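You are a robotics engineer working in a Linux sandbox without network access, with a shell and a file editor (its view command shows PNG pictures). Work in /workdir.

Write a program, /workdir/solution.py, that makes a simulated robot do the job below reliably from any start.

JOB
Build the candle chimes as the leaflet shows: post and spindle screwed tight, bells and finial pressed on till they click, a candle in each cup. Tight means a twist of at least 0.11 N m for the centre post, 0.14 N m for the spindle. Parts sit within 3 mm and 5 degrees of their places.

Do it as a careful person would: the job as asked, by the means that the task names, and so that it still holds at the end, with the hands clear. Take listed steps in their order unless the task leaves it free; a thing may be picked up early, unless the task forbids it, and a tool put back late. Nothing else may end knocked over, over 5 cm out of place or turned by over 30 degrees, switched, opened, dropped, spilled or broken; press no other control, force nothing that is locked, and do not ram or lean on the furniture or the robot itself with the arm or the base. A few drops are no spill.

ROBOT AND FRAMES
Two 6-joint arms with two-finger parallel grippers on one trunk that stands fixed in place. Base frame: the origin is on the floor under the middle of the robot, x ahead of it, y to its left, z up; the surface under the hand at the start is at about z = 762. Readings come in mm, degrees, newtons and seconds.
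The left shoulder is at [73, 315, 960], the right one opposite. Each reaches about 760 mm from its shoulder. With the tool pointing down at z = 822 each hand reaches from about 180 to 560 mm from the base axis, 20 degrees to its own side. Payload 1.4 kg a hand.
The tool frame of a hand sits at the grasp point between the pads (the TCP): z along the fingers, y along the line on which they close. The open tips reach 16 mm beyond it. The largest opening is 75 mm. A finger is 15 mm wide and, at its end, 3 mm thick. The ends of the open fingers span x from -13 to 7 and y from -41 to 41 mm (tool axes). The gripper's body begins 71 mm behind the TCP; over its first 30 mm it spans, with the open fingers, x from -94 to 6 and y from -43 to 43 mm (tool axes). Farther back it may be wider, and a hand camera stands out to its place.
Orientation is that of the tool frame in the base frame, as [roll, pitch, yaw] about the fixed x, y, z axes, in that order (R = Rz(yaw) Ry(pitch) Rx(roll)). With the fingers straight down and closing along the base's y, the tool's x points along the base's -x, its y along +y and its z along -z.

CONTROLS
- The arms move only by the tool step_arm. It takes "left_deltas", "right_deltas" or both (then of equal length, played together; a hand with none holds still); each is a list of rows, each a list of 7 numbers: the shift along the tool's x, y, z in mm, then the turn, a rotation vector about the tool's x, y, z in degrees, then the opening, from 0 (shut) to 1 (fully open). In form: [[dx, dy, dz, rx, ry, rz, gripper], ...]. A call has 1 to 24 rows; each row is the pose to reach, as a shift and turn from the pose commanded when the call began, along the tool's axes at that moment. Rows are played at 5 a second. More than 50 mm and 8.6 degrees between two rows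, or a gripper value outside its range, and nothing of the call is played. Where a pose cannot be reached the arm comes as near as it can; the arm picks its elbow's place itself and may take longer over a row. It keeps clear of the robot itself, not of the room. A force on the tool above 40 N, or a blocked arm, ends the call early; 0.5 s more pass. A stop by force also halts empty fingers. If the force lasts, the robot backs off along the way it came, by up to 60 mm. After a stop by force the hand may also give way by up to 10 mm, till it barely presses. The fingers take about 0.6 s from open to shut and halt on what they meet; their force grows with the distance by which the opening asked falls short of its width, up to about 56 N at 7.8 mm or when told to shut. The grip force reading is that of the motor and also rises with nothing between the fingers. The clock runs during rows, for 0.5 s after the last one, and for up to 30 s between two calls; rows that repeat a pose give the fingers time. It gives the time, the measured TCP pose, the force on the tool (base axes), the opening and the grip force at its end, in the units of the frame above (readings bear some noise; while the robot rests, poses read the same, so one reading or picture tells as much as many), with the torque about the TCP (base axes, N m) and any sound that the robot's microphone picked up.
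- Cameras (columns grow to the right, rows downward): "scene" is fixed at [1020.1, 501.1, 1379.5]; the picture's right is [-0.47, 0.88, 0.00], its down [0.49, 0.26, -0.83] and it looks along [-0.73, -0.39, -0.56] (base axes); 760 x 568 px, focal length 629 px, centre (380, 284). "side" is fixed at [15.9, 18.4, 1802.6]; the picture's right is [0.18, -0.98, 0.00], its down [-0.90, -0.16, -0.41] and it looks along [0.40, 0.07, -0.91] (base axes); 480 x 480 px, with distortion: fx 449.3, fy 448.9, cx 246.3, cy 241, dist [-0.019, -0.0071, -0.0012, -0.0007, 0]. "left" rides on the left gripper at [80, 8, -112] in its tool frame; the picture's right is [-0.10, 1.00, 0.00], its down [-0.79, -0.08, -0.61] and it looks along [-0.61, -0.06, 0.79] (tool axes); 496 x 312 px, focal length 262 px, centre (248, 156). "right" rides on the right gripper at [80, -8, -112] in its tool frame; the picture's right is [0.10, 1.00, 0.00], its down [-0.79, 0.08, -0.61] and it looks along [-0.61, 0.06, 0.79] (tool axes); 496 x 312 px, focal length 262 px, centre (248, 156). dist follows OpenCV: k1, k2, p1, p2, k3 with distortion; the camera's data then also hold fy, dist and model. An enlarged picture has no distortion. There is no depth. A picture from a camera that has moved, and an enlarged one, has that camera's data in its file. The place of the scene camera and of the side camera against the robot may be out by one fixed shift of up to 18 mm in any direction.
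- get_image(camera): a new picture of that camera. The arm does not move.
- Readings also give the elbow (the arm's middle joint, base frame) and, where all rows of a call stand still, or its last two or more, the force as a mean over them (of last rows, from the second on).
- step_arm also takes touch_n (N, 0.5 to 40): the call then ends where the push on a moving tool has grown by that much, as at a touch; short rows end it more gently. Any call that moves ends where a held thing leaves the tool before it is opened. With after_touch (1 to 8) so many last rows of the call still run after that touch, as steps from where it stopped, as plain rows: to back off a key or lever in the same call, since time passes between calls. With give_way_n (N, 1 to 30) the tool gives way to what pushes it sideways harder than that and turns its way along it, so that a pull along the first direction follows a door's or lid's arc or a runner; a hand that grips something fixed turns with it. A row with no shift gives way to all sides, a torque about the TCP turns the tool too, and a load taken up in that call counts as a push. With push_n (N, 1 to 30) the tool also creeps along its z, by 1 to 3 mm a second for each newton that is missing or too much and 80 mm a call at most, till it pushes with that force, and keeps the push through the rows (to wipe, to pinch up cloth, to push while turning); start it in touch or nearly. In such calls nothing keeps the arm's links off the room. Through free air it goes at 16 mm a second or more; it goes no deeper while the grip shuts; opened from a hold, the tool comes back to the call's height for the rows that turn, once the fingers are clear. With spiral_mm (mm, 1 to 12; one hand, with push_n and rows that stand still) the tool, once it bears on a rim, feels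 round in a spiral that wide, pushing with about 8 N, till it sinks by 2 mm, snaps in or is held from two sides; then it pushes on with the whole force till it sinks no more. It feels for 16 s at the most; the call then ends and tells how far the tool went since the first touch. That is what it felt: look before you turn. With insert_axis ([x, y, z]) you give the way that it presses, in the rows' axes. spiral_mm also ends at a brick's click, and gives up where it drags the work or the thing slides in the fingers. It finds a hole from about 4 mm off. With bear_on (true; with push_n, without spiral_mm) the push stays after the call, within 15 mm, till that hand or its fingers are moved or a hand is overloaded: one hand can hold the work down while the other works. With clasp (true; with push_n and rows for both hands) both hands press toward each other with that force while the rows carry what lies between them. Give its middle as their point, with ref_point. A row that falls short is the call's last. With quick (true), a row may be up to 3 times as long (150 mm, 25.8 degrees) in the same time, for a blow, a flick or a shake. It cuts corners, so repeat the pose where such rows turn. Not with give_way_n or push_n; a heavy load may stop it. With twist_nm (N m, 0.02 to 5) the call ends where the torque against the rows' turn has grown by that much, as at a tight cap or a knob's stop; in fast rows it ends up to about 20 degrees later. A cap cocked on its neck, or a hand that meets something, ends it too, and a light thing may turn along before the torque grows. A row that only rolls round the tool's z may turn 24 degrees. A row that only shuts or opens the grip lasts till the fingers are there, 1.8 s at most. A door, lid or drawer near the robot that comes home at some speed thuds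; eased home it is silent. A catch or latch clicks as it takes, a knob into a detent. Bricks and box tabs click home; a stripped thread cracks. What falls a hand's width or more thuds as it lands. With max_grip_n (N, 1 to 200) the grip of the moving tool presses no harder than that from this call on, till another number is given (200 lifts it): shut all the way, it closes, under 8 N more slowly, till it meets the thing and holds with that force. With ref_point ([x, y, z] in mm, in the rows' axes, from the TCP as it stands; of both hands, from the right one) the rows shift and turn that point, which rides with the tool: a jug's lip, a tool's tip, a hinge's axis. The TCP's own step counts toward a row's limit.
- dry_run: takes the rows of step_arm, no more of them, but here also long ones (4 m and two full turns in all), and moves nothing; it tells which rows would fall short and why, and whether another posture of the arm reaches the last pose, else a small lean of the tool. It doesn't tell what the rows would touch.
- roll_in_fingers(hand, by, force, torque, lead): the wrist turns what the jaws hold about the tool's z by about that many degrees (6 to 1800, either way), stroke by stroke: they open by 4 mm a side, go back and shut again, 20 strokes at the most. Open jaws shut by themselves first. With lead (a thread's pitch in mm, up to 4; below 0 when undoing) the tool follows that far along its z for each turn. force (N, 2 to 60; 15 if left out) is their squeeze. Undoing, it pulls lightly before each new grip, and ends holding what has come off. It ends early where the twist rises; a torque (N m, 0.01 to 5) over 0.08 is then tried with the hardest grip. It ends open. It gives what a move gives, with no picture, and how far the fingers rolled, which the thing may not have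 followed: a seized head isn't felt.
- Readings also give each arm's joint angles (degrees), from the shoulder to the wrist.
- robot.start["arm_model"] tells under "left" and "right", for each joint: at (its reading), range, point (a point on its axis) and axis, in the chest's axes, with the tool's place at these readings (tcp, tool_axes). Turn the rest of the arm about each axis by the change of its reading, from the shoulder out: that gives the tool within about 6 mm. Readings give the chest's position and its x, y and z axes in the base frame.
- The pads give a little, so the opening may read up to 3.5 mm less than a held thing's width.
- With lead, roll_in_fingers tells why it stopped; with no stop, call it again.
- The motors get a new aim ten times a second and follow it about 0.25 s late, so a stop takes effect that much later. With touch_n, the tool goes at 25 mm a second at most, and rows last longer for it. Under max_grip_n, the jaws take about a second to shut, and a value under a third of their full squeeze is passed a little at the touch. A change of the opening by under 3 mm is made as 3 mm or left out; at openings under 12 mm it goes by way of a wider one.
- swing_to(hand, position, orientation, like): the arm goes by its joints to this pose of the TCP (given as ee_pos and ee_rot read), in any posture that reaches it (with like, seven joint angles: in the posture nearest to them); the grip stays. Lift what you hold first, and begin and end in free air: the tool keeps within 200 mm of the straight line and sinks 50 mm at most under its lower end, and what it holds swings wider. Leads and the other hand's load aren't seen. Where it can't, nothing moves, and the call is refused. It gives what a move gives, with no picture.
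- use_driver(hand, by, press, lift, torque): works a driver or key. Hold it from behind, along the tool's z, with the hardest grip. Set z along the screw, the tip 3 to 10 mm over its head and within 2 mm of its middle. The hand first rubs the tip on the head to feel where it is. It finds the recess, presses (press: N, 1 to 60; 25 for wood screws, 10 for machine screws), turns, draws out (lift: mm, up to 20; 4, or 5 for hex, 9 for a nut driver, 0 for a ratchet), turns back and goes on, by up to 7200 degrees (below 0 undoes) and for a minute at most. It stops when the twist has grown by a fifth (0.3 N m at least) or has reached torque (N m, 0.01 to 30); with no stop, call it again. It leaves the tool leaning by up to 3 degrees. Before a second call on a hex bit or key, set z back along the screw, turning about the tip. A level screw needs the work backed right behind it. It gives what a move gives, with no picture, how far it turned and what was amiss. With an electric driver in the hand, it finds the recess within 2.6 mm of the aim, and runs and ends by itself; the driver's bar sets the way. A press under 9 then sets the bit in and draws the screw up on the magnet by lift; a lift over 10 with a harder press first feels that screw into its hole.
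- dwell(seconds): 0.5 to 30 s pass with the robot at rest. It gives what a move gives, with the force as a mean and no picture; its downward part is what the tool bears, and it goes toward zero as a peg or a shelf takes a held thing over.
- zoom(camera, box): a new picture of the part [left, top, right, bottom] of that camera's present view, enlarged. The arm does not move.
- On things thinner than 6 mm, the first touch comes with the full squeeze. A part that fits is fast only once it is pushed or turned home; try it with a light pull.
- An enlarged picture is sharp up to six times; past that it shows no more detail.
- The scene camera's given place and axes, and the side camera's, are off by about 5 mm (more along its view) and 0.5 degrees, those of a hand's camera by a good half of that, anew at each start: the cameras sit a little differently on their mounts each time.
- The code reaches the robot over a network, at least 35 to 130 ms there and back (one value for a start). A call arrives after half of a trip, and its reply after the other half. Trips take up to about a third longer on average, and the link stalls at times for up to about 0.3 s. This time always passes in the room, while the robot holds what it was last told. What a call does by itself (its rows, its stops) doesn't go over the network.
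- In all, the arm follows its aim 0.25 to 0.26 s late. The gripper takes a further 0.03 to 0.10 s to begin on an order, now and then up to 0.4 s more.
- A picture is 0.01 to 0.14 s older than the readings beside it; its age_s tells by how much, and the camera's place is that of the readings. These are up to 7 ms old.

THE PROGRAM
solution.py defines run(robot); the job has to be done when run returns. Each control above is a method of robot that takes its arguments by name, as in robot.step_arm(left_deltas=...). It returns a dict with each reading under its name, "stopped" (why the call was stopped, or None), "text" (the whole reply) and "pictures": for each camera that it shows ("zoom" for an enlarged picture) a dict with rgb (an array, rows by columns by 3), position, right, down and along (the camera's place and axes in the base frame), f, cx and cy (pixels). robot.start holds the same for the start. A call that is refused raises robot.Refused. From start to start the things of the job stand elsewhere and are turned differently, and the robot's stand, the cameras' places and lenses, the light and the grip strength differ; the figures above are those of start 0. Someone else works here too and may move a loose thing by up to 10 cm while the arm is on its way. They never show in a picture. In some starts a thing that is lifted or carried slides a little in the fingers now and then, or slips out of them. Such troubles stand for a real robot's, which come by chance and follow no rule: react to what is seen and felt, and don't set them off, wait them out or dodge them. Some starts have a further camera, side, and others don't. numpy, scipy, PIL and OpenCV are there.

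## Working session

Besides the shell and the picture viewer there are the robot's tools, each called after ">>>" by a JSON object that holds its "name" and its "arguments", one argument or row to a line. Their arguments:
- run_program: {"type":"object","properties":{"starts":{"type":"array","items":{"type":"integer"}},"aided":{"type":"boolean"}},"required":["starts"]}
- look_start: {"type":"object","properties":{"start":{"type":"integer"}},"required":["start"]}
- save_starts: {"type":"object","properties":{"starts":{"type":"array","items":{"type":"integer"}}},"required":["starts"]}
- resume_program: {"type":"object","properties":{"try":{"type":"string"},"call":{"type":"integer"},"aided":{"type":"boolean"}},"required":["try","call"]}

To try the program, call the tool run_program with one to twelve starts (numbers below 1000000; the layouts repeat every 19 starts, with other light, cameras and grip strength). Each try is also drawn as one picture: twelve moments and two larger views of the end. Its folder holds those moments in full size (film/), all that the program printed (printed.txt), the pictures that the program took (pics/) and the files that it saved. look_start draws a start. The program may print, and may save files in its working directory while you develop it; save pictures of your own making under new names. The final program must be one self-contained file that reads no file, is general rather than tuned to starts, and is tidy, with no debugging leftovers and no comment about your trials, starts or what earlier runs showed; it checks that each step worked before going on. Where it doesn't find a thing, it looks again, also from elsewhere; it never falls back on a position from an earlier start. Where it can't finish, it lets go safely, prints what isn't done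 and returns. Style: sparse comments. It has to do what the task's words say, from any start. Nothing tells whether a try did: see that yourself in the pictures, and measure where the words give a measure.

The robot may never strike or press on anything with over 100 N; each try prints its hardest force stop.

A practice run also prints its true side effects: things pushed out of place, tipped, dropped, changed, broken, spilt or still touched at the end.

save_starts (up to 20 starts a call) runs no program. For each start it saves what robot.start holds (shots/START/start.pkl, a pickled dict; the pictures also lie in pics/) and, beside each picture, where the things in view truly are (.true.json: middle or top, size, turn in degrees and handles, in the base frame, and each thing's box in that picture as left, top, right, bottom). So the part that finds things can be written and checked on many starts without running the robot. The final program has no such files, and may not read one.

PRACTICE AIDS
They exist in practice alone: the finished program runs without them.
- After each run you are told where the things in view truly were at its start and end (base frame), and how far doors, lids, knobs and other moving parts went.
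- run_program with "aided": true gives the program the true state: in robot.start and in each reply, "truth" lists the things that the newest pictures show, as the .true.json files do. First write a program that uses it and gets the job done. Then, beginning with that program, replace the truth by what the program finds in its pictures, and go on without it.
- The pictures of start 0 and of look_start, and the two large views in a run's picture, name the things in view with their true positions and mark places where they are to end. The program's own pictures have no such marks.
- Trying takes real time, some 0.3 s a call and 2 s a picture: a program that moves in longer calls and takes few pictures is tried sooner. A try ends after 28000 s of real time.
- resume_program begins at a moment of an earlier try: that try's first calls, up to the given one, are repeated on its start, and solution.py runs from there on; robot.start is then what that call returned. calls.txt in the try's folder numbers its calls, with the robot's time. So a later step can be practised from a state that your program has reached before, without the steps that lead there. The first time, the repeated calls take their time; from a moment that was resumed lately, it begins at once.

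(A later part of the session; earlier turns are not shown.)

```bash
cd /workdir && cat src/arm.py src/cell.py
```

```text
class Linkage:
    """Six joints: a yaw, three parallel pitches, and a wrist yaw whose axis meets that of the roll."""

    def __init__(self, model):
        real = [0, 1, 3, 4, 5, 6]
        self.at, self.limits = np.radians(np.array(model["at"])[real]), np.radians(np.array(model["range"])[real])
        self.origin = np.array(model["point"][0], float)
        self.points = np.array(model["point"])[real] - self.origin
        self.axes = np.array([unit(a) for a in np.array(model["axis"])[real]])
        self.home = pose(np.array(model["tcp"]) - self.origin,
                         Rotation.from_matrix(np.array(model["tool_axes"]).T).as_matrix())
        self.wrist = self.points[5] + self.axes[5] * ((self.points[4] - self.points[5]) @ self.axes[5])

    def frames(self, q):
        """How each link has moved from its place in the model."""
        T, out = np.eye(4), []
        for point, axis, turn in zip(self.points, self.axes, q - self.at):
            R = rot(axis * turn)
            T = T @ pose(point - R @ point, R)
            out.append(T)
        return out

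    def hinges(self, frames):
        return (np.array([F[:3, :3] @ a for F, a in zip(frames, self.axes)]),
                np.array([apply(F, p) for F, p in zip(frames, self.points)]))

    def forward(self, q):
        return self.frames(q)[-1] @ self.home

    def inverse(self, T):
        q = self.closed_form(T)
        return None if q is None else self.closed_form(shifted(T, T[:3, 3] - self.forward(q)[:3, 3]))

    def closed_form(self, T):
        p, a = self.points, self.axes
        D = T @ inv(self.home)
        yaw = angle_about(a[0], p[1], apply(D, self.wrist))
        D = pose(R=rot(-a[0] * yaw)) @ D
        roll_axis = D[:3, :3] @ a[5]
        wrist_axis = unit(np.cross(a[1], roll_axis)) * np.sign(np.cross(a[1], a[5]) @ a[4])
        pitch = angle_about(a[1], a[4], wrist_axis)
        aim = apply(D, self.wrist) + rot(a[1] * pitch) @ (p[3] - self.wrist) - p[1]
        upper, fore = p[2] - p[1], p[3] - p[2]
        cos = (aim @ aim - upper @ upper - fore @ fore) / (2 * np.linalg.norm(upper) * np.linalg.norm(fore))
        if abs(cos) > 1:
            return None
        bent = angle_about(a[1], upper, fore)
        elbow = np.sign(bent) * np.arccos(cos) - bent
        shoulder = angle_about(a[1], upper + rot(a[1] * elbow) @ fore, aim)
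        swing = angle_about(wrist_axis, rot(a[1] * pitch) @ a[5], roll_axis)
        rest = (rot(a[1] * pitch) @ rot(a[4] * swing)).T @ D[:3, :3]
        turns = np.array([yaw, shoulder, elbow, pitch - shoulder - elbow, swing, angle_about(a[5], a[4], rest @ a[4])])
        return wrap(self.at + turns, 2 * np.pi)

    def slack(self, q):
        """Degrees left to the nearest joint limit, or to a stretched elbow or wrist."""
        limits = np.degrees(self.limits)
        low = np.maximum(limits[:, 0], [-150, -80, 14, -90, 22, -120])
        high = np.minimum(limits[:, 1], [150, 120, 168, 90, 158, 120])
        return float(np.minimum(np.degrees(q) - low, high - np.degrees(q)).min())


class Joints(Node):
    """The tool's pose by the joint readings; its six errors are those of the joints."""

    def __init__(self, linkage, parent):
        super().__init__(np.eye(4), parent)
        self.linkage, self.offsets, self.q = linkage, np.zeros(6), linkage.at
        self.nudge(np.zeros(6))

    def nudge(self, x):
        self.offsets = self.offsets + x
        self.links = self.linkage.frames(self.q + self.offsets)
        self.T = self.links[-1] @ self.linkage.home

    def twists(self):
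        axes, points = self.linkage.hinges([self.parent.world() @ F for F in self.links])
        return np.vstack([np.cross(points, axes).T, axes.T])


def picture_pose(picture):
    axes = np.c_[picture["right"], picture["down"], picture["along"]]
    return pose(picture["position"], Rotation.from_matrix(axes).as_matrix())


class Arm:
    STROKE = 75.0
    PLAY = doubt(1.3, 0.45)
    STIFFNESS = np.array([80, 80, 80, 10, 10, 10]) * 1000.0
    MOST_LAG = np.radians(9.5)
    FRICTION = np.radians([0.1, 0.3, 0.35, 0.45, 0.2, 0.15])

    def __init__(self, side, start, belief):
        self.name, self.belief, self.grip = side, belief, 1.0
        self.held = self.held_at = None
        self.sign = 1 if side == "left" else -1
        self.linkage = Linkage(start["arm_model"][side])
        self.mount = pose(self.linkage.origin + start["chest position"])
        self.shoulder = belief.add(Node(self.mount), doubt(2.5, 0.7))
        self.joints = belief.add(Joints(self.linkage, self.shoulder), np.diag(np.radians([2, 2, 2.5, 3, 3, 3]) ** 2))
        self.hand = belief.add(Node(np.eye(4), self.joints, make_palm(8 * self.sign), side + " hand"), self.PLAY)
        self.fingers = [Node(np.eye(4), self.hand, make_finger(s), "finger") for s in (1, -1)]
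        self.jaw_points = np.vstack([f.shape.cloud + [0, s * self.STROKE / 2, 0] for f, s in zip(self.fingers, (1, -1))])
        p, a = self.linkage.points, self.linkage.axes
        motor = p[4] + unit(p[4] - self.linkage.wrist) * 25
        self.links = {k: Node(np.eye(4), self.shoulder, make_link(start, end, a[1], width), "link")
                      for k, start, end, width in ((1, p[1], p[2], 42), (2, p[2], p[3], 46), (3, self.linkage.wrist, motor, 38))}
        self.read(start)
        self.aimed, self.lead = self.q, np.zeros(6)
        belief.fade(self.hand, 0.0, self.PLAY)
        self.camera = belief.add(Node(inv(self.reading) @ picture_pose(start["pictures"][side]), self.hand, name=side),
                                 doubt(2.7, 0.35))

    def read(self, reply):
        name = self.name
        self.reading = pose(reply[name + "_ee_pos"], Rotation.from_euler("xyz", reply[name + "_ee_rot"], degrees=True).as_matrix())
        self.opening, self.force = reply[name + "_opening"], np.array(reply[name + "_contact_force"], float)
        self.torque, self.squeeze = np.array(reply[name + "_wrist_torque"], float), reply[name + "_gripper_force"]
        q = self.linkage.inverse(inv(self.mount) @ self.reading)
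        if q is None:
            q = np.radians(np.delete(reply[name + "_joint angles"], 2))
        travel = np.degrees(np.abs(q - self.joints.q))
        self.joints.q = q
        self.joints.nudge(np.zeros(6))
        if travel.max() > 0.15:
            keep = float(np.exp(-0.02 - travel.sum() / 150))
            self.hand.T = blend(np.eye(4), self.hand.T, keep)
            self.belief.fade(self.hand, keep, self.PLAY)
            self.belief.P[self.joints.slot, self.joints.slot] += np.diag(np.radians(0.25) ** 2 * travel / 60)
        for finger, s in zip(self.fingers, (1, -1)):
            finger.T = pose([0, s * self.opening / 2, 0])
        for k, link in self.links.items():
            link.T = self.joints.links[k]

    @property
    def q(self):
        return self.joints.q

    def bodies(self):
        return [self.hand, *self.fingers, *self.links.values()]

    def tool(self, q=None):
        """Where the tool truly is, or would be at the readings q."""
        if q is None:
            return self.hand.world()
        return self.shoulder.T @ self.linkage.forward(q + self.joints.offsets) @ self.hand.T

    def solve(self, T, slack=0.0):
        q = self.linkage.inverse(inv(self.shoulder.T) @ T @ inv(self.hand.T))
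        if q is None or self.linkage.slack(q - self.joints.offsets) < slack:
            return None
        return q - self.joints.offsets

    def frames(self, q):
        return [self.shoulder.T @ F for F in self.linkage.frames(q + self.joints.offsets)]

    def bend(self, q, point):
        """How far the soft joints must be aimed past q for each newton that they push straight down at this point."""
        axes, points = self.linkage.hinges(self.frames(q))
        return np.cross(axes, points - point)[:, 2] / self.STIFFNESS

    def most_push(self, q, point):
        return float(self.MOST_LAG / np.abs(self.bend(q, point)).max())

    def stand_room(self, q):
        """The robot keeps its fingers, counted as wide open, a good way off its stand."""
        p = apply(self.mount @ self.linkage.forward(q), self.jaw_points)
        return np.linalg.norm(p - np.clip(p, *STAND), axis=1).min() - 13

    def clearance(self, q, opening, cloud, load=None, floor=0.0):
        """The least distance from the arm, and from a load (a shape and its pose in the hand), to the cloud or table."""
        frames = self.frames(q)
        T = frames[-1] @ self.linkage.home @ self.hand.T
        solids = [(finger.shape, T @ pose([0, s * opening / 2, 0])) for finger, s in zip(self.fingers, (1, -1))]
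        solids += [(self.hand.shape, T), (self.links[3].shape, frames[3]), (self.links[2].shape, frames[2])]
        if load:
            solids.append((load[0], T @ load[1]))
        rooms = [min(shape.distance(apply(inv(F), cloud)), apply(F, shape.corners)[:, 2].min() - TABLE - floor)
                 for shape, F in solids]
        return min(self.stand_room(q), *rooms)
class Trouble(Exception):
    pass


class Slipped(Trouble):
    pass


class Cell:
    """The robot, what is believed about the table, and moving and looking among it."""

    def __init__(self, robot):
        self.robot, self.belief, self.shapes = robot, Belief(), make_shapes()
        self.random = np.random.default_rng(0)
        self.arms = [Arm(side, robot.start, self.belief) for side in ("left", "right")]
        self.cameras = {arm.name: arm.camera for arm in self.arms}
        self.frames = {}
        for name, picture in robot.start["pictures"].items():
            if name not in self.cameras:
                self.cameras[name] = self.belief.add(Node(picture_pose(picture), name=name), doubt(10, 0.6))
            self.frames[name] = View(picture, self.cameras[name])
        self.fixed = [name for name in self.cameras if name not in ("left", "right")]
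        self.stand = Node(np.eye(4), None, Shape(20).box(*STAND, DARK, False)
                          .box((-40, -40, 858), (40, 40, 1500), DARK, False), "stand")
        self.things, self.sounds, self.floor = [], [], 0.0

    def other(self, arm):
        return self.arms[1 - self.arms.index(arm)]

    def bodies(self):
        return self.things + [self.stand] + [body for arm in self.arms for body in arm.bodies()]

    def cloud(self, arm, without=(), alone=False):
        bodies = self.things + [self.stand] + ([] if alone else self.other(arm).bodies())
        return np.vstack([apply(b.world(), b.shape.cloud) for b in bodies if b is not arm.held and b not in without])

    def call(self, name, **arguments):
        try:
            reply = getattr(self.robot, name)(**{k: v for k, v in arguments.items() if v is not None})
        except self.robot.Refused as refusal:
            raise Trouble(f"{name} was refused: {refusal}")
        if "heard" in reply:
            self.sounds.append(str(reply["heard"]))
        if "left_ee_pos" in reply:
            for arm in self.arms:
                arm.read(reply)
        return reply

    def rows(self, arm, aims):
        here = inv(arm.linkage.forward(arm.aimed))
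        steps = [here @ arm.linkage.forward(q) for q in aims]
        return [[*map(float, T[:3, 3]), *map(float, np.degrees(rotvec(T[:3, :3]))), arm.grip] for T in steps]

    def command(self, arm, aims, **options):
        """Aim the motors at these joint angles, a row each. Gives why the arm stopped short, or None."""
        path = [arm.aimed]
        for q in aims:
            count = int(max(np.divide(gap(arm.linkage.forward(path[-1]), arm.linkage.forward(q)), (46, 8.2))) * 1.01) + 1
            path += list(np.linspace(path[-1], q, count + 1)[1:])
        path = path[1:]
        while path:
            rows = list(itertools.takewhile(lambda row: np.linalg.norm(row[3:6]) < 170, self.rows(arm, path[:24])))
            reply = self.call("step_arm", **{arm.name + "_deltas": rows}, **options)
            arm.aimed, path = path[len(rows) - 1], path[len(rows):]
            stop = reply["stopped"] or ("out of reach" if "out of reach" in reply["text"] else None)
            if stop:
                if "now the measured one" not in stop:
                    self.anchor(arm, reply)
                arm.aimed, arm.lead = arm.q, np.zeros(6)
            if arm.held and (abs(arm.opening - arm.held_at) > 2.5 or "left the tool" in (stop or "")):
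                raise Slipped(f"the {arm.held.name} has slipped")
            if stop:
                return stop
        return None

    def anchor(self, arm, reply):
        """Make the commanded pose the measured one."""
        position, orientation, like = ([float(v) for v in reply[arm.name + key]] for key in ("_ee_pos", "_ee_rot", "_joint angles"))
        with contextlib.suppress(Trouble):
            self.call("swing_to", hand=arm.name, position=position, orientation=orientation, like=like)

    def allowed(self, arm, q):
        """Whether the robot would take this posture, which it doesn't too near its own body."""
        rows = self.rows(arm, np.linspace(arm.aimed, q, 7)[1:])
        short = re.search(r"fall short: ([^(]*)", self.call("dry_run", **{arm.name + "_deltas": rows})["text"])
        return not short or str(len(rows)) not in short.group(1)

    def play(self, arm, path, rest=1, push=None, **options):
        """Go through these joint readings, aiming past them by what friction holds back and by a push (newtons, point)."""
        far = np.clip(np.abs(np.degrees(path[-1] - arm.q)) / 3, 0, 1)
        lead = (1 - far) * arm.lead + far * arm.FRICTION * np.sign(path[-1] - ([arm.q] + path)[-min(len(path), 5) - 1])
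        old = arm.aimed - arm.q
        leads = [lead + (push[0] * arm.bend(q, push[1]) if push else 0) for q in path]
        aims = [q + old + (leads[k] - old) * min(1, (k + 1) / min(len(path), 3)) for k, q in enumerate(path)]
        stop = self.command(arm, aims + aims[-1:] * rest, **options)
        if not stop and not push:
            arm.lead = np.clip((lead + arm.aimed - arm.q) / 2, -0.016, 0.016)
        return stop

    def straight(self, arm, A, B, step=30.0, turn=7.0, slack=0.0):
        """Joint readings along a straight line of the tool, or None if it leaves the arm's reach."""
        distance, angle = gap(A, B)
        count = int(max(distance / step, angle / turn)) + 1
        path = [arm.solve(blend(A, B, (k + 1) / count), slack) for k in range(count)]
        return None if any(q is None for q in path) else path

    def line(self, arm, T, step=30.0, turn=7.0, **options):
        path = self.straight(arm, arm.tool(), T, step, turn, slack=-4.0)
        if path is None:
            raise Trouble("out of reach")
        return self.play(arm, path, **options)

    def settle(self, arm, T, within=0.8, tries=4):
        for _ in range(tries):
            distance, angle = gap(arm.tool(), T)
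            if distance < within and angle < 0.7 * within:
                break
            if self.line(arm, T, step=8, touch_n=18 if distance > 6 else None):
                break

    def jaws(self, arm, width, rest=1, **options):
        arm.grip = float(np.clip(width / Arm.STROKE, 0, 1))
        self.command(arm, [arm.aimed] * rest, **options)

    def load(self, arm):
        if arm.held is None:
            return None
        low, high = arm.held.shape.corners.min(0), arm.held.shape.corners.max(0)
        return Shape(99).box(low, high, DARK, False), arm.held.T

    def between(self, arm, a, b, step):
        """Readings from a to b, so close that no part of the hand goes much farther than step between them."""
        distance = np.abs(b - a) @ [420, 420, 380, 240, 170, 110]
        count = int(0.75 * distance / step) + 1
        return [a + (b - a) * (k + 1) / count for k in range(count)]

    def route(self, arm, goal, margin):
        """Corners of a way in joint space that keeps the margin, or what its ends allow of it."""
        cloud, load, start = self.cloud(arm), self.load(arm), arm.q
        ends = [(arm.tool(q), arm.clearance(q, arm.opening, cloud, load, self.floor)) for q in (start, goal)]

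        def free(q):
            T = arm.tool(q)
            need = min(margin, *(room - 1.5 + 0.12 * max(0.0, sum(gap(T, end)) - 15) for end, room in ends))
            return arm.clearance(q, arm.opening, cloud, load, self.floor) >= need

        def clear(a, b):
            path = self.between(arm, a, b, 14)
            return all(free(path[k]) for k in self.random.permutation(len(path)))

        if clear(start, goal):
            return [start, goal]
        trees = [[(start, None)], [(goal, None)]]
        spread = np.radians([18, 18, 22, 30, 12, 25])
        for attempt in range(700):
            grown, far = trees[attempt % 2], trees[1 - attempt % 2]
            seed = grown[self.random.integers(len(grown))][0]
            if attempt < 12 or self.random.random() < 0.3:
                q = arm.solve(shifted(arm.tool(seed), self.random.normal([-10, 0, 55], [25, 25, 30])), 4)
            else:
                q = seed + (far[0][0] - seed) * self.random.random() * 0.6 + self.random.normal(0, spread) * self.random.random()
            if q is None or arm.linkage.slack(q) < 4 or not free(q):
                continue
            near = min(grown, key=lambda n: np.abs(n[0] - q).sum())
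            if not clear(near[0], q):
                continue
            grown.append((q, near))
            for link in sorted(far, key=lambda n: np.abs(n[0] - q).sum())[:2]:
                if clear(q, link[0]):
                    corners = (ancestors(grown[-1])[::-1] + ancestors(link))[::1 if grown is trees[0] else -1]
                    k = 0
                    while k < len(corners) - 2:
                        if clear(corners[k], corners[k + 2]):
                            del corners[k + 1]
                        else:
                            k += 1
                    return corners
        return None

    def travel(self, arm, T, margin=24.0):
        goal = arm.solve(T, -4)
        if goal is None:
            raise Trouble("out of reach")
        corners = self.route(arm, goal, margin) or self.route(arm, goal, margin / 2)
        if corners is None:
            raise Trouble("no free way")
        path = []
        for a, b in zip(corners[:-1], corners[1:]):
            fine = self.between(arm, a, b, 3)
            poses, last = [arm.linkage.forward(q) for q in fine], arm.linkage.forward(a)
            for k, q in enumerate(fine):
                ease = min(1.0, 0.45 + min(k, len(fine) - k) / 35)
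                if k == len(fine) - 1 or max(np.divide(gap(last, poses[k + 1]), (42, 7.8))) > ease:
                    path.append(q)
                    last = poses[k]
        if self.play(arm, path):
            raise Trouble("the arm was stopped on its way")

    def rise(self, arm, height):
        """Go straight up by this much, or as far of it as the arm reaches."""
        for part in (1, 0.75, 0.5, 0.25):
            path = self.straight(arm, arm.tool(), shifted(arm.tool(), UP * height * part), 10, slack=-4.0)
            if path:
                return self.play(arm, path)
        return "out of reach"

    def over(self, arm, T, height):
        """The pose raised by this height, and leaning away from the shoulder if the arm needs that to reach it."""
        above = shifted(T, UP * height)
        axis = unit(np.cross(T[:3, 3] - arm.mount[:3, 3], UP))
        leaning = [turned_about(above, above[:3, 3], axis * np.radians(lean)) for lean in range(0, 30, 4)]
        return next((P for P in leaning if arm.solve(P, 3) is not None), above)

    def back_off(self, arm):
        """Go up till the hand is clear of everything."""
        for _ in range(4):
            if arm.clearance(arm.q, arm.opening, self.cloud(arm), self.load(arm)) > 28:
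                break
            self.line(arm, self.over(arm, arm.tool(), 28), step=10)

    def park(self, arm):
        T = pose([250, 470 * arm.sign, 985], tool_rot(40 * arm.sign, 10))
        if gap(arm.tool(), T)[0] > 60:
            self.travel(arm, T)

    def shoot(self, camera, bodies=None, margin=8.0):
        """A picture, enlarged to these bodies with a margin in mm; None if they are out of view."""
        frame = self.frames[camera]
        if bodies is None:
            return View(self.call("get_image", camera=camera)["pictures"][camera], frame.camera)
        uv, depth = frame.pixels(np.vstack([apply(b.world(), b.shape.corners) for b in bodies]))
        if depth.min() < 20 or frame.inside(uv).mean() < 0.2:
            return None
        M = pixel_rates(self.belief, frame, bodies[0], bodies[0].shape.corners.mean(0))
        pad = margin * frame.f / depth.mean() + 2.5 * np.sqrt(np.diag(M @ self.belief.P @ M.T))
        low, high = np.maximum(uv.min(0) - pad, 0), np.minimum(uv.max(0) + pad, frame.size)
        half = frame.size * np.clip(((high - low) / frame.size).max(), 1 / 6, 1) / 2
        middle = np.clip((low + high) / 2, half, frame.size - half)
        box = [*map(float, middle - half), *map(float, middle + half)]
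        return View(self.call("zoom", camera=camera, box=box)["pictures"]["zoom"], frame.camera)

    def seen_share(self, camera, body):
        """The share of the body's surface that nothing else hides from the camera."""
        frame = self.frames[camera]
        points = apply(body.world(), body.shape.cloud[::len(body.shape.cloud) // 60 + 1])
        uv, depth = frame.pixels(points)
        back = (frame.eye() - points) / np.linalg.norm(frame.eye() - points, axis=1)[:, None]
        hidden = blocked([b for b in self.bodies() if b is not body], points + back, frame.eye() - back * 24)
        return float(np.mean(frame.inside(uv, 4) & (depth > 30) & (hidden == 0)))

    def match(self, view, body, least=0.45):
        """Fit a body to a picture, and keep the result only if the picture bears it out. Gives its support."""
        saved = self.belief.save()
        trace = register(self.belief, view, body, self.bodies())
        if trace is None or trace.support() < least or trace.surprise > 6.5:
            self.belief.restore(saved)
            return None if trace is None else 0.0
        return trace.support()

    def follow(self, view, body):
        """Match a body, allowing that it may have slid in the fingers or on the table."""
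        before, hand = self.belief.save(), next((arm for arm in self.arms if arm.held is body), None)
        firm = self.match(view, body, 0.33 if hand else 0.45)
        if firm is None or firm > 0.72:
            return firm
        after = self.belief.save()
        self.belief.restore(before)
        if hand:
            self.belief.loosen(body, doubt([4, 0.2, 4], [1, 8, 2]), hand.tool() @ pose(PAD))
        else:
            root = body.chain()[-1]
            self.belief.loosen(root, doubt([7, 7, 0], [0, 0, 6]), pose(root.middle()))
        slid = self.match(view, body, max(0.5, firm + 0.1))
        if not slid:
            self.belief.restore(after)
        return slid or firm

    def look(self, camera, bodies, also=()):
        """Measure the bodies, and others that happen to be in the picture. Gives the support of each."""
        view = self.shoot(camera, bodies)
        if view is None:
            return [None] * len(bodies)
        for arm in self.arms:
            if arm.name == camera:
                for finger in arm.fingers:
                    self.match(view, finger, 0.6)
        support = {body: self.follow(view, body) for body in sorted(bodies, key=lambda b: -len(b.shape.cloud))}
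        for body in also if any(support.values()) else []:
            if body not in bodies and body.name not in ("leaflet", "rack"):
                self.match(view, body, 0.55)
        return [support[body] for body in bodies]

    def second_look(self, bodies):
        """Measure the bodies with the fixed camera that sees them best."""
        shares = {camera: min(self.seen_share(camera, body) for body in bodies) for camera in self.fixed}
        camera = max(shares, key=shares.get)
        return self.look(camera, bodies) if shares[camera] > 0.2 else [None] * len(bodies)

    def watch(self, arm, bodies, also=()):
        """The better support of each body from two cameras; None for one that neither has in view."""
        pairs = zip(self.look(arm.name, bodies, also), self.second_look(bodies))
        return [max((s for s in pair if s is not None), default=None) for pair in pairs]


def ancestors(node):
    return [node[0]] + (ancestors(node[1]) if node[1] else [])
```

```bash
cd /workdir && cat src/find.py
```

```text
Rest = collections.namedtuple("Rest", "tilt period step")
UPRIGHT = Rest(0, 360, 360)
RESTS = dict(base=[UPRIGHT], rack=[Rest(0, 180, 7.5)], wheel=[Rest(0, 40, 10)], post=[UPRIGHT, Rest(91, 360, 8)],
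             arm=[Rest(0, 180, 7.5)], spindle=[Rest(90, 360, 10), UPRIGHT], finial=[Rest(95, 360, 15), UPRIGHT],
             bell=[UPRIGHT, Rest(110, 360, 24)], candle=[Rest(90, 360, 8), UPRIGHT])
CORES = dict(base=9, rack=26, wheel=60, post=83, arm=6, spindle=8, finial=15, bell=12, candle=50)
SPINS = dict(base=range(0, 90, 15), post=(0, 15, 30), wheel=(0, 40, 80))
SLOTS = (-67.5, -22.5, 22.5, 67.5)
TALLEST = 145.0


class Missing(Trouble):
    pass


def within_reach(points):
    return (points[..., 0] > 150) & (points[..., 0] < 760) & (np.abs(points[..., 1]) < 620)


class Chart:
    """A picture made ready for a search: its edges by kind and direction, and where the robot hides the table."""

    def __init__(self, view, screens, arm):
        self.live, self.view, self.arm, self.q = view, copy.copy(view), arm, arm and arm.q
        self.refresh()
        self.grid = np.stack(np.meshgrid(*(np.arange(n, dtype=np.float32) for n in view.size)), -1)
        coarse = self.grid[2::4, 2::4]
        rays = view.ray(coarse.reshape(-1, 2))
        hidden = blocked(screens, view.eye() + rays * 24, view.eye() + rays * 1500, -3) > 0
        self.hidden = cv2.resize(hidden.reshape(coarse.shape[:2]).astype(np.uint8), view.size, interpolation=cv2.INTER_NEAREST) > 0
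        normals = [level(22.5 * k)[:2] for k in range(16)]
        jumps = np.array([np.linalg.norm(self.step(view.colour, n), axis=2) for n in normals])
        plain = 255 * jumps / (jumps + 7) * (jumps / (jumps.max(0) + 1e-3)) ** 3
        self.edges = [np.uint8([p * (0.1 + 0.9 * np.clip(self.step(view.tint[..., k], 2.5 * n) / 0.13, 0, 1))
                                for p, n in zip(plain, normals)]) for k in (0, 1)] + [np.uint8(0.8 * plain)]
        self.widened = {}

    def refresh(self):
        """Place the camera where it stood for this picture, by all that has been learnt since."""
        T = self.live.camera.T
        self.view.camera = Node(self.arm.tool(self.q) @ T if self.arm else T)

    def step(self, image, n):
        inner, outer = (cv2.remap(image, self.grid + np.float32(s * n), None, cv2.INTER_LINEAR, None, cv2.BORDER_REPLICATE)
                        for s in (-1, 1))
        return inner - outer

    def score(self, points, across, stuff, shifts, tolerance):
        """How well an outline lies on the picture's edges at each shift; what is out of view counts little."""
        view = self.view
        uv, depth = view.pixels(points + shifts[:, None])
        normal = view.pixels(points + across + shifts.mean(0))[0] - view.pixels(points + shifts.mean(0))[0]
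        direction = np.round(np.arctan2(normal[:, 1], normal[:, 0]) * 8 / np.pi).astype(int) % 16
        radius = int(np.clip(round(tolerance * view.f / max(np.median(depth), 100)), 1, 7))
        u, v = np.moveaxis(np.clip(np.round(uv), 0, view.size - 1).astype(int), -1, 0)
        kinds = np.select([(stuff == BRASS) | (stuff == WOOD), stuff == WAX], [0, 1], 2)
        strength = np.zeros(u.shape)
        for kind in np.unique(kinds):
            if (kind, radius) not in self.widened:
                self.widened = dict(list(self.widened.items())[-3:])
                self.widened[kind, radius] = np.array([cv2.dilate(e, np.ones((2 * radius + 1,) * 2)) for e in self.edges[kind]])
            k = kinds == kind
            strength[:, k] = self.widened[kind, radius][direction[k], v[:, k], u[:, k]] / 255
        return np.where(view.inside(uv, 3) & (depth > 30) & ~self.hidden[v, u], strength, 0.2).mean(1)

    def spots(self, name, known):
        """Pixels of this part's colour that no known thing accounts for."""
        tint = self.view.tint
        if name == "bell":
            dark = np.uint8(np.clip((tint[..., 2] + 2.1) * 200, 0, 255))
            mask = (dark > cv2.medianBlur(dark, 41) + 12.0) & (tint[..., 0] < 0.16) & (tint[..., 1] < 0.2)
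        else:
            mask = tint[..., 1] > 0.2 if name == "candle" else tint[..., 0] > 0.16
        stride = 3 if name in ("base", "rack") else 2
        mask = (cv2.dilate(mask.astype(np.uint8), np.ones((5, 5), np.uint8)) > 0) & ~self.hidden
        uv = self.grid[::stride, ::stride][mask[::stride, ::stride]]
        ground = self.view.at_height(uv, TABLE + 5)
        uv, ground = (a[np.linalg.norm(ground - self.view.eye(), axis=1) < 2000] for a in (uv, ground))
        return uv[blocked(known, np.broadcast_to(self.view.eye(), ground.shape), ground, -2) == 0]

    def guesses(self, family, known, rests):
        """Scores and poses, best first, in which the first body, with those that it carries, may lie on the table."""
        body, found = family[0], []
        uv, core = self.spots(body.name, known), UP * CORES[body.name]
        for rest in rests:
            R = rot([0, np.radians(rest.tilt), 0])
            height = TABLE - ((body.shape.corners - core) @ R.T)[:, 2].min()
            places = self.view.at_height(uv, height)
            places = places[within_reach(places)]
            tiles = np.unique(np.round(places[:, :2] / 130), axis=0, return_inverse=True)[1].ravel()
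            for tile, yaw in itertools.product(np.unique(tiles), np.arange(0, rest.period, rest.step)):
                here = places[tiles == tile]
                body.T = pose(here.mean(0), yaw_rot(yaw) @ R) @ pose(-core)
                scores = self.score(*outline(family, self.view.eye()), here - here.mean(0), 1.5 + np.ptp(body.shape.corners) / 90)
                found.append((float(scores.max()), shifted(body.T, here[scores.argmax()] - here.mean(0))))
        return sorted(found, key=lambda guess: -guess[0])


def outline(family, eye):
    """Points on the outer outline of these bodies, the outward direction there, and their stuff."""
    parts = []
    for body in family:
        T = body.world()
        rows = body.shape.edges(apply(inv(T), eye), np.ptp(body.shape.corners) / 22)
        parts.append(np.c_[apply(T, rows[:, :3]), rows[:, 3:6] @ T[:3, :3].T, rows[:, 6:9] @ T[:3, :3].T, rows[:, 10]])
    rows = np.vstack(parts)
    rows = rows[np.any(rows[:, 6:9] != 0, axis=1)]
    p = rows[:, :3]
    back = (eye - p) / np.linalg.norm(eye - p, axis=1)[:, None]
    across = np.cross(back, rows[:, 3:6])
    across *= (np.sign((across * rows[:, 6:9]).sum(1)) / np.maximum(np.linalg.norm(across, axis=1), 1e-9))[:, None]
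    keep = np.flatnonzero(blocked(family, p + 1.5 * across - 300 * back, p + 1.5 * across + 300 * back) == 0)
    keep = keep[np.linspace(0, len(keep) - 1, min(len(keep), 110)).astype(int)]
    return p[keep], across[keep], rows[keep, 9].astype(int)


def leaflet_pose(charts):
    """The pose at which the rim of the leaflet's card lies best on the edges of all these pictures."""
    corners = np.array([(-210, -96, 0), (210, -96, 0), (210, 54, 265), (-210, 54, 265)], float)
    sides = list(zip(corners, np.roll(corners, -1, axis=0)))
    rim = np.vstack([np.linspace(a, b, 20)[1:-1] for a, b in sides])
    across = np.repeat([unit((a + b) / 2 - corners.mean(0)) for a, b in sides], 18, axis=0)
    best = (0.0, np.array([700.0, 0.0, TABLE]), -90.0)
    for step, counts, turns in ((12, (20, 32), np.arange(-40, 41, 4)), (4, (4, 4), np.arange(-4, 5))):
        _, middle, heading_so_far = best
        shifts = np.array(list(itertools.product(*(range(-n, n + 1) for n in counts), [0]))) * step
        options = []
        for yaw in heading_so_far + turns:
            R = yaw_rot(yaw)
            scores = np.mean([chart.score(rim @ R.T + middle, across @ R.T, np.full(len(rim), PAPER), shifts, 0.4 * step + 2)
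                              for chart in charts], axis=0)
            options.append((float(scores.max()), middle + shifts[scores.argmax()], yaw))
        best = max(options, key=lambda option: option[0])
    return pose(best[1], yaw_rot(best[2]))


class Finder(Cell):
    """Finds the parts on the table."""

    def __init__(self, robot):
        super().__init__(robot)
        names = ["base", "leaflet", "rack", "wheel", "post", "arm", "spindle", "finial"] + ["bell"] * 2 + ["candle"] * 4
        self.parts = [self.belief.add(Node(np.eye(4), None, self.shapes[name], name), doubt(1, 1)) for name in names]
        self.base, self.leaflet, self.rack = self.parts[:3]
        self.span = None
        for candle, x in zip(self.named("candle"), SLOTS):
            self.belief.put(candle, pose([x, 0, 6]), doubt([0.8, 0.8, 0.4], [1, 1, 1]), self.rack)

    def named(self, name):
        return [part for part in self.parts if part.name == name]

    def family(self, part):
        return [part] + [other for other in self.parts if part in other.chain()[1:]]

    def missing(self):
        return [part for part in self.parts if part not in self.things and part.parent is None and part is not self.leaflet]

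    def forget(self, part):
        self.things = [thing for thing in self.things if part not in thing.chain()]

    def chart(self, camera):
        arm = next((arm for arm in self.arms if arm.name == camera), None)
        return Chart(self.shoot(camera), [body for body in self.bodies() if body not in self.things], arm)

    def suppose(self, part, T, view):
        """Put the part where a picture suggests, sure of its place in that picture alone."""
        lying = tilt(T) > 45
        self.belief.put(part, T, doubt([30, 30, 0.5 if lying else 0.15], [2, 2, 7] if lying else [0.15, 0.15, 6]))
        core = UP * CORES[part.name]
        scale = view.f / np.linalg.norm(apply(T, core) - view.eye())
        self.belief.measure(pixel_rates(self.belief, view, part, core), np.zeros(2), np.full(2, 2 * scale + 1))

    def stands_apart(self, view, part):
        """Whether most of what lies around the part in the picture is bare table."""
        points, across, _ = outline([part], view.eye())
        uv = view.pixels(points + 5 * across)[0]
        rays = view.ray(uv)
        others = [body for body in self.bodies() if body is not part]
        free = view.inside(uv) & (blocked(others, view.eye() + 24 * rays, view.at_height(uv, TABLE + 1), -2) == 0)
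        tint = view.tint[uv[free, 1].astype(int), uv[free, 0].astype(int)]
        return np.all(tint < [0.05, 0.2, -1.45], axis=1).sum() > 0.6 * max(free.sum(), len(uv) / 2)

    def fit_family(self, view, part):
        supports = [self.match(view, body, 0.35) for body in self.family(part)]
        if part is self.rack and len(supports) > 1:
            return min(support or 0.0 for support in supports[1:])
        if part.name in ("spindle", "finial", "bell", "candle") and not self.stands_apart(view, part):
            return 0.0
        return supports[0] or 0.0

    def confirm(self, chart, part, poses, least):
        """Try these poses on an enlarged picture and keep the best, if the picture bears it out."""
        before, camera = self.belief.save(), chart.live.camera.name
        self.things += self.family(part)
        self.suppose(part, poses[0], chart.live)
        view = self.shoot(camera, self.family(part)) if self.seen_share(camera, part) > 0.45 else None
        best = (least, None)
        for T in poses if view else []:
            self.belief.restore(before)
            self.suppose(part, T, chart.live)
            support = self.fit_family(view, part)
            if support > best[0]:
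                best = (support, self.belief.save())
        self.belief.restore(best[1] or before)
        if best[1] is None:
            self.forget(part)
        return best[1] is not None

    def detect(self, chart, part, least, fallen=False):
        chart.refresh()
        guesses = chart.guesses(self.family(part), self.things, RESTS[part.name][:None if fallen else 1])
        core = UP * CORES[part.name]
        for _ in range(3):
            if not guesses or guesses[0][0] < least - 0.18:
                return False
            top, first = guesses[0]
            near = [np.linalg.norm(apply(T, core) - apply(first, core)) < 30 for _, T in guesses]
            poses = []
            for score, T in itertools.compress(guesses, near):
                if score > 0.75 * top and len(poses) < 3 and all(gap(T, other)[1] > 35 for other in poses):
                    poses.append(T)
            poses = [P for T in poses for P in spun(T, SPINS.get(part.name, [0]) if tilt(T) < 45 else [0])]
            if self.confirm(chart, part, poses, least):
                return True
            guesses = [guess for guess, close in zip(guesses, near) if not close]
        return False

    def azimuth(self, arm, point):
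        return heading(point - arm.mount[:3, 3])

    def visit(self, arm, point, yaw, pitch):
        """Point the hand's camera at this point from a safe height, as near to that yaw and pitch as can be."""
        cloud, load = self.cloud(arm, alone=True), self.load(arm)
        for share, more, distance in itertools.product((1, 0.5), (0, 15, 30), (310, 360, 420)):
            R = tool_rot(self.azimuth(arm, point) + yaw * share, pitch + more)
            T = pose(point - R @ (arm.camera.T[:3, 3] + distance * unit([-0.36, 0, 1])), R)
            q = arm.solve(T, 5)
            if q is not None and arm.clearance(q, arm.opening, cloud, load, self.floor) > 35:
                with contextlib.suppress(Trouble):
                    self.park(self.other(arm))
                    self.travel(arm, T, 30)
                    return True
        return False

    def scan(self, camera, least, fallen):
        chart = self.chart(camera)
        for thing in self.things:
            if thing.name in ("base", "wheel", "post", "arm"):
                self.match(chart.live, thing, 0.6)
        for part in self.missing():
            self.detect(chart, part, least, fallen)

    def search(self, near, fallen):
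        """Look for what is missing, with the fixed cameras and then from place to place with those on the hands."""
        spots = [np.array([x, y, TABLE]) for x in (250, 410, 560) for y in (-300, -110, 90, 290, 480)]
        spots.sort(key=lambda spot: np.linalg.norm(spot - near) + 400 * ((spot[1] > 0) != (near[1] > 0)) * (not fallen))
        for least, yaw in ((0.68, 0), (0.58, 45)):
            for place in self.fixed + spots:
                if not self.missing():
                    return
                if isinstance(place, str):
                    self.scan(place, least, fallen)
                    continue
                arm = self.arms[int(place[1] < 0)]
                if self.visit(arm, place, yaw * arm.sign, 0):
                    self.scan(arm.name, least, fallen)
            for arm in self.arms:
                self.park(arm)
        if self.missing():
            raise Missing("it can't find the " + " or the ".join(part.name for part in self.missing()))

    def survey(self):
        """Find everything, and learn how the arms and cameras truly stand against it."""
        charts, self.floor = [], TALLEST

        def take(camera):
            charts.append(self.chart(camera))
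            if self.base in self.things:
                self.match(charts[-1].live, self.base, 0.55)
            else:
                self.detect(charts[-1], self.base, 0.66)

        def place_leaflet():
            for chart in charts:
                chart.refresh()
            self.leaflet.T = leaflet_pose(charts)

        for arm in self.arms[::-1]:
            self.park(self.other(arm))
            for x, y, z, pitch in ((230, 130, 990, -4), (250, 90, 1000, 20), (285, 90, 990, 48)):
                self.travel(arm, pose([x, y * arm.sign, z], tool_rot(-15 * arm.sign, pitch)))
                take(arm.name)
        self.park(self.arms[0])
        for camera in self.fixed:
            take(camera)
        place_leaflet()
        self.things.append(self.leaflet)
        self.search(np.array([400, 200, TABLE]), False)
        self.floor = 0.0
        for arm in self.arms:
            for yaw, pitch in ((0, 25), (-55, 5), (55, 5)):
                if self.visit(arm, self.base.middle(), yaw, pitch):
                    self.look(arm.name, [self.base], self.things)
        place_leaflet()
        across = [thing.middle()[1] for thing in self.things]
        self.span = (min(across), max(across))
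```

```bash
cd /workdir && cat src/handle.py
```

```text
FINGER_EDGE = np.array([[5.9, 0, 16], [-6.7, 0, 16], [7, 0, -13.4]])

Grip = collections.namedtuple("Grip", "width lowest force leans step")
GRIPS = dict(post=Grip(20.5, 69.0, 25, (0, 15, 30, 45), 45), candle=Grip(12.4, 58.0, 12, (0, 15, 30, 45, 60), 20),
             arm=Grip(18.0, 2.5, 25, (0, -12, 15, 30, 42), 30), bell=Grip(14.0, 16.8, 50, (10, 0, 20, 28, 45), 20),
             wheel=Grip(16.0, 61.0, 25, (0, 15, 30, 45, 55), 20), spindle=Grip(21.0, 1.0, 30, (0, -12, 30, 45, 60), 45),
             finial=Grip(18.0, 1.5, 50, (12, 20, 25, 30, 36, 45), 20))
LYING_LEANS = (55, 68, 78, 90, 105, -35, -45)
SLANTS = (0, 18, -18, 36, -36, 54, -54, 70, -70, 86, -86)


class Lost(Trouble):
    def __init__(self, part):
        super().__init__(f"the {part.name} isn't where it was")
        self.part = part


def lying(part):
    return tilt(part.world()) > 45


def grip_on(name, yaw, pitch, beyond=np.inf):
    """The tool's pose in the frame of a part; its fingers reach no farther than beyond past the part's axis."""
    R = tool_rot(yaw, pitch)
    edge = (FINGER_EDGE - PAD) @ R.T
    back = max(0.0, edge[:, 0].max() - beyond)
    over_bar = 3.0 if name == "arm" and yaw % 180 else 0.0
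    return pose(UP * (GRIPS[name].lowest + over_bar - edge[:, 2].min()) - R @ PAD - [back, 0, 0], R)


def grips_for(part):
    """Grips in the part's frame, each with how awkward it is."""
    grip, T = GRIPS[part.name], part.world()
    if not lying(part):
        return [(grip_on(part.name, yaw, pitch), abs(pitch - grip.leans[0]))
                for pitch in grip.leans for yaw in range(0, 360, grip.step)]
    down = pose(R=yaw_rot(heading(-T[2, :3])))
    beyond = apply(T, UP * (grip.lowest + 7))[2] - TABLE - 2
    return [(down @ grip_on(part.name, 0 if pitch > 0 else 180, pitch, beyond), abs(abs(pitch) - 80)) for pitch in LYING_LEANS]


def rough_grips(part):
    """Grips that are only good for moving a part; one that lies may be taken at a slant, the finger passing beside its axis."""
    if not lying(part):
        return grips_for(part)
    grip, T, grips = GRIPS[part.name], part.world(), []
    middle = apply(T, UP * (grip.lowest + 7))
    tips = np.vstack([FINGER_EDGE + [0, side * (grip.width / 2 + 14), 0] for side in (1, -1)])
    for end, slant, pitch, roll in itertools.product((0, 180), SLANTS, (-30, -15, 0, 15, 30, 42), (-10, 0, 10)):
        yaw = heading(T[:3, 2]) + end + slant
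        R = yaw_rot(yaw) @ rot([np.radians(roll), 0, 0]) @ tool_rot(0, pitch)
        aside = level(yaw) * (1 if end else -1) * max(0.0, 10 - 12 * np.tan(np.radians(90 - abs(slant))))
        tool = pose(middle + aside - R @ PAD, R)
        tool = shifted(tool, UP * max(0.0, TABLE + 2 - apply(tool, tips)[:, 2].min()))
        grips.append((inv(T) @ tool, abs(pitch) + 2.5 * abs(slant) + 5 * abs(roll)))
    return grips


def headroom(part, G):
    """How far a grip must be raised for the fingertips to be well over the part."""
    top = apply(part.world(), part.shape.cloud)[:, 2].max()
    return max(45.0, top + 15 - apply(part.world() @ G, FINGER_EDGE)[:, 2].min())


def offset(part, holder, local):
    return inv(holder.world() @ local) @ part.world()


def slant_of(arm, part):
    """By how much a lying part must turn on the table to be square to the fingers."""
    return wrap(heading(arm.tool()[:3, 1]) + 90 - heading(part.world()[:3, 2]), 180) if lying(part) else 0.0


def best_first(rows):
    return sorted((row for row in rows if row[0] is not None), key=lambda row: -row[0])


class Handler(Finder):
    """Takes parts up and sets them down."""

    def __init__(self, robot):
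        super().__init__(robot)
        self.rest, self.haunts, self.doubted = None, collections.defaultdict(list), set()

    def rate(self, arm, T, rise, opening, cloud):
        """How good a pose of the tool is, with the way up from it; None if it is not possible."""
        q, above = arm.solve(T, 5), arm.solve(shifted(T, UP * rise), 4)
        if q is None or above is None:
            return None
        room = min(arm.clearance(p, opening, cloud, floor=-6) for p in (q, above))
        slack = min(map(arm.linkage.slack, (q, above)))
        if room < 0.5:
            return None
        twist = 0.03 * abs(np.degrees(q[5])) + 0.1 * abs(np.degrees(q[4]) - 90)
        return 12 * np.log(min(room, 15)) + 6 * np.log(min(slack, 25)) - twist

    def picks(self, arm, part, grips):
        """Scores and grips by which this hand can take the part, best first; of an upright round one, one for each lean."""
        cloud, best = self.cloud(arm, alone=True), {}
        for k, (G, awkward) in enumerate(grips):
            score = self.rate(arm, part.world() @ G, headroom(part, G), GRIPS[part.name].width + 22, cloud)
            key = k if part.name == "arm" or lying(part) else round(tilt(G))
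            if score is not None and score - 0.15 * awkward > best.get(key, [-np.inf])[0]:
                best[key] = (score - 0.15 * awkward, G)
        return best_first(best.values())

    def best_seat(self, arm, part, G, seats, rise):
        """The score and the seat that suit this grip best, or None."""
        cloud = self.cloud(arm, [part], alone=True)
        rated = best_first((self.rate(arm, seat @ G, rise, GRIPS[part.name].width + 10, cloud), seat) for seat in seats)
        return rated[0] if rated else None

    def first_allowed(self, options):
        """Of rows of score, hand, tool poses and grip, the best whose poses the robot would take."""
        for option in best_first(options)[:12]:
            arm = option[1]
            self.park(self.other(arm))
            if all(q is not None and self.allowed(arm, q) for q in map(arm.solve, option[2])):
                return option
        return None

    def grip_options(self, part, seats, rise):
        options = []
        for arm in self.arms:
            for here, G in self.picks(arm, part, grips_for(part))[:16]:
                there = self.best_seat(arm, part, G, seats, rise)
                if there:
                    options.append((here + there[0], arm, [part.world() @ G, there[1] @ G], G))
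        return options

    def onward(self, part, seats, rise):
        """The scores, hands and grips by which the part is best brought to a seat, wherever it may lie."""
        ways = []
        for arm, (G, awkward) in itertools.product(self.arms, grips_for(part)[::1 if lying(part) else 3]):
            there = self.best_seat(arm, part, G, seats, rise)
            if there:
                ways.append((there[0] - 0.15 * awkward, arm, G))
        return [way for arm in self.arms for way in best_first(way for way in ways if way[1] is arm)[:2]]

    def places(self, part, rest, onward):
        """Scores and poses, rest shifted and turned, in which the part has free table around it and can be taken onward."""
        cloud = np.vstack([apply(thing.world(), thing.shape.cloud) for thing in self.things if thing is not part])
        clouds = {arm: self.cloud(arm, [part], alone=True) for arm in self.arms}
        middle = apply(rest, (part.shape.corners.min(0) + part.shape.corners.max(0)) / 2)
        radius = np.hypot(*(apply(rest, part.shape.corners) - middle).T[:2]).max()
        spots = [np.array([x, y, middle[2]]) for x in range(250, 520, 50) for y in np.arange(*self.span, 50)]
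        spots = [spot for spot in spots if np.hypot(*(cloud - spot).T[:2]).min() > radius + 18]
        spots.sort(key=lambda spot: np.linalg.norm(spot - middle))
        places = []
        for spot, yaw in itertools.product(spots[:6] + spots[7:30:3], range(0, 360, 30)):
            place = shifted(turned_about(rest, middle, UP * np.radians(yaw)), spot - middle)
            again = [(self.rate(arm, place @ G, 45, GRIPS[part.name].width + 22, clouds[arm]), there) for there, arm, G in onward]
            score = max((here + there for here, there in again if here is not None), default=None if onward else 0.0)
            if score is not None:
                places.append((score - 0.02 * np.linalg.norm(spot - middle), place))
        return best_first(places)

    def best_place(self, arm, part, G, places):
        """The first of the places at which this hand can well let go of the part, with its score; or None."""
        cloud, best = self.cloud(arm, [part], alone=True), None
        for score, place in places:
            if best and best[0] > score:
                break
            down = self.rate(arm, place @ G, 45, GRIPS[part.name].width + 18, cloud)
            if down is not None and (best is None or score + min(0.0, down - 36) > best[0]):
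                best = (score + min(0.0, down - 36), place)
        return best

    def moving_options(self, part, places):
        options = []
        for arm in self.arms:
            for here, G in self.picks(arm, part, rough_grips(part))[:5]:
                there = self.best_place(arm, part, G, places)
                if there:
                    options.append((there[0] + 0.7 * (here - 44), arm, [part.world() @ G, there[1] @ G], G))
        return options

    def check(self, arm, part):
        """Make sure that the part is where it is thought to be, from just over it."""
        support = self.watch(arm, [part], self.things)[0] or 0.0
        if part.parent is None and (support < 0.6 or lying(part)):
            before = self.belief.save()
            self.forget(part)
            if self.detect(self.chart(arm.name), part, max(0.58, support + 0.08), True):
                raise Trouble(f"the {part.name} lies otherwise")
            self.belief.restore(before)
            self.things += self.family(part)
        if support < 0.5:
            raise Lost(part)
        self.review(part)

    def review(self, but=None):
        """See that nothing else that stands loose has been moved."""
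        view = self.shoot(self.fixed[0])
        for thing in self.things:
            loose = thing.parent is None or (thing.name == "candle" and thing.parent is self.base)
            if not loose or thing in (self.leaflet, but, *self.doubted) or self.seen_share(self.fixed[0], thing) < 0.8:
                continue
            if not self.match(view, thing, 0.4) and not any(self.look(camera, [thing])[0] for camera in self.fixed):
                self.doubted.add(thing)
                raise Lost(thing)

    def approach(self, arm, part, G):
        """Bring the open hand down around the part, looking on the way."""
        self.park(self.other(arm))
        self.jaws(arm, GRIPS[part.name].width + 24)
        self.travel(arm, self.over(arm, part.world() @ G, headroom(part, G)))
        self.check(arm, part)
        for height in (16, 2):
            if self.line(arm, shifted(part.world() @ G, UP * height), step=8, touch_n=18):
                raise Trouble(f"the hand met something over the {part.name}")
            if self.look(arm.name, [part], self.things if height > 2 else ())[0] == 0 and not self.second_look([part])[0]:
                raise Lost(part)
        self.settle(arm, part.world() @ G, 1.0, 3)

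    def firm(self, arm, part):
        """Whether the fingers hold the part squarely and where they should."""
        return -4.5 < arm.opening - GRIPS[part.name].width < 3 and abs(slant_of(arm, part)) < 12

    def close(self, arm, part, force):
        self.jaws(arm, 0, rest=3, max_grip_n=force)
        if arm.opening < 2.5:
            self.haunts[part] = []
            raise Lost(part)
        if not -4.5 < arm.opening - GRIPS[part.name].width < 3 + 0.3 * abs(slant_of(arm, part)):
            raise Trouble(f"the fingers missed the {part.name}")

    def grasp(self, arm, part, G):
        self.approach(arm, part, G)
        self.close(arm, part, GRIPS[part.name].force)
        self.rest = part.world()
        self.haunts[part] = [(part.parent, part.T)] if part.parent else []
        self.belief.hand_over(part, arm.hand)
        arm.held, arm.held_at = part, arm.opening
        pad, slant = arm.tool() @ pose(PAD), slant_of(arm, part)
        if abs(slant) > (45 if arm.opening < GRIPS[part.name].width + 1.5 else 8):
            return self.belief.loosen(part, doubt([2, 3, 1], [3, 3, 10]), pad)
        part.T = inv(arm.tool()) @ turned_about(part.world(), pad[:3, 3], UP * np.radians(slant))
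        self.belief.loosen(part, doubt([0.8, 3, 0.8], [3, 1.5, 5]), pad)
        for z in (0, 20):
            point = apply(part.T, apply(inv(part.T), PAD) * UP + UP * z)
            M = (at_frame(arm.tool() @ pose(point)) @ self.belief.relative(part, arm.hand))[1:2]
            self.belief.measure(M, -point[1:2], [0.3])

    def lift(self, arm, part, G):
        self.grasp(arm, part, G)
        self.rise(arm, 44)
        if not self.look(arm.name, [part])[0]:
            self.refit(arm)

    def refit(self, arm):
        """Find the held part anew, as it may have slid along or swung in the fingers. Tells whether it was found."""
        part, chart, before = arm.held, self.chart(arm.name), self.belief.save()
        start, pad = part.world(), arm.tool() @ pose(PAD)
        guesses = []
        for swing in range(-80, 81, 8):
            T = turned_about(start, pad[:3, 3], pad[:3, 1] * np.radians(swing))
            part.T = inv(arm.tool()) @ T
            shifts = np.array([T[:3, 2] * along + np.cross(T[:3, 2], pad[:3, 1]) * across
                               for along in range(-50, 15, 2) for across in (-6, -3, 0, 3, 6)])
            scores = chart.score(*outline([part], chart.view.eye()), shifts, 1.5)
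            guesses.append((scores.max(), inv(arm.tool()) @ shifted(T, shifts[scores.argmax()])))
        best = (0.55, before)
        for _, T in best_first(guesses)[:4]:
            self.belief.restore(before)
            self.belief.put(part, T, doubt([2.5, 1, 2.5], [1.5, 4, 1.5]), arm.hand)
            support = self.match(chart.live, part) or 0.0
            if support > best[0]:
                best = (support, self.belief.save())
        self.belief.restore(best[1])
        return best[1] is not before

    def take(self, part, seats, rise):
        """Get the part into a hand that can bring it to one of the seats, laying it anew first if need be."""
        for arm in self.arms:
            if arm.held is part:
                if self.firm(arm, part) and self.best_seat(arm, part, inv(part.T), seats, rise - 10):
                    return arm
                self.put_aside(arm)
        direct = self.first_allowed(self.grip_options(part, seats, rise))
        if (direct is None or direct[0] < 68) and part.parent is None:
            if self.move(part, self.onward(part, seats, rise), direct[0] + 8 if direct else -np.inf):
                direct = self.first_allowed(self.grip_options(part, seats, rise))
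        if direct is None:
            raise Trouble(f"no way to take the {part.name}")
        self.lift(direct[1], part, direct[3])
        return direct[1]

    def move(self, part, onward, least=-np.inf):
        """Lay the part where it can be taken in one of the onward ways, if that scores at least so much."""
        places = self.places(part, part.world(), onward)
        best = self.first_allowed(self.moving_options(part, places))
        if best is None or best[0] < least:
            return False
        self.lift(best[1], part, best[3])
        self.put_aside(best[1], places)
        return True

    def put_aside(self, arm, places=None):
        """Set the held part down on the table as it lay before."""
        part = arm.held
        rest = shifted(self.rest, UP * (TABLE - apply(self.rest, part.shape.corners)[:, 2].min()))
        best = self.best_place(arm, part, inv(part.T), places or self.places(part, rest, []))
        if best is None:
            raise Trouble(f"no place to set the {part.name} down")
        place = best[1]
        self.travel(arm, shifted(place @ inv(part.T), UP * 45))
        self.look(arm.name, [part])
        self.line(arm, shifted(self.aim(arm, place), UP * 8), step=8, touch_n=18)
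        self.sink(arm, Node(np.eye(4)), place)
        self.release(arm, None, doubt([3, 3, 3], [4, 4, 6]))
        if not lying(part):
            self.belief.tie(part, None, place, [np.inf, np.inf, 0.3, 0.3, 0.3, np.inf])
        self.check(arm, part)

    def aim(self, arm, seat):
        """The tool's pose that puts the held part on the seat; one that is round keeps its heading."""
        T = arm.held.world()
        R = seat[:3, :3] if arm.held.name == "arm" else rot(np.cross(T[:3, 2], seat[:3, 2])) @ T[:3, :3]
        return pose(seat[:3, 3], R) @ inv(arm.held.T)

    def sink(self, arm, holder, local):
        """Go down in short steps till the part is seated or something holds it up."""
        def height():
            return arm.held.world()[2, 3] - (holder.world() @ local)[2, 3]

        goal = height()
        while goal > -3.5 and height() - goal < 5.5:
            goal = max(goal - 3.0, -3.5)
            self.line(arm, shifted(self.aim(arm, holder.world() @ local), UP * goal), step=1.6, rest=0)

    def release(self, arm, holder, cov):
        part, G = arm.held, inv(arm.held.T)
        self.belief.hand_over(part, holder)
        arm.held = None
        self.command(arm, [arm.q + arm.lead / 2])
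        self.jaws(arm, GRIPS[part.name].width + 16, rest=3)
        self.belief.loosen(part, cov, pose(part.middle()))
        self.rise(arm, headroom(part, G))
```

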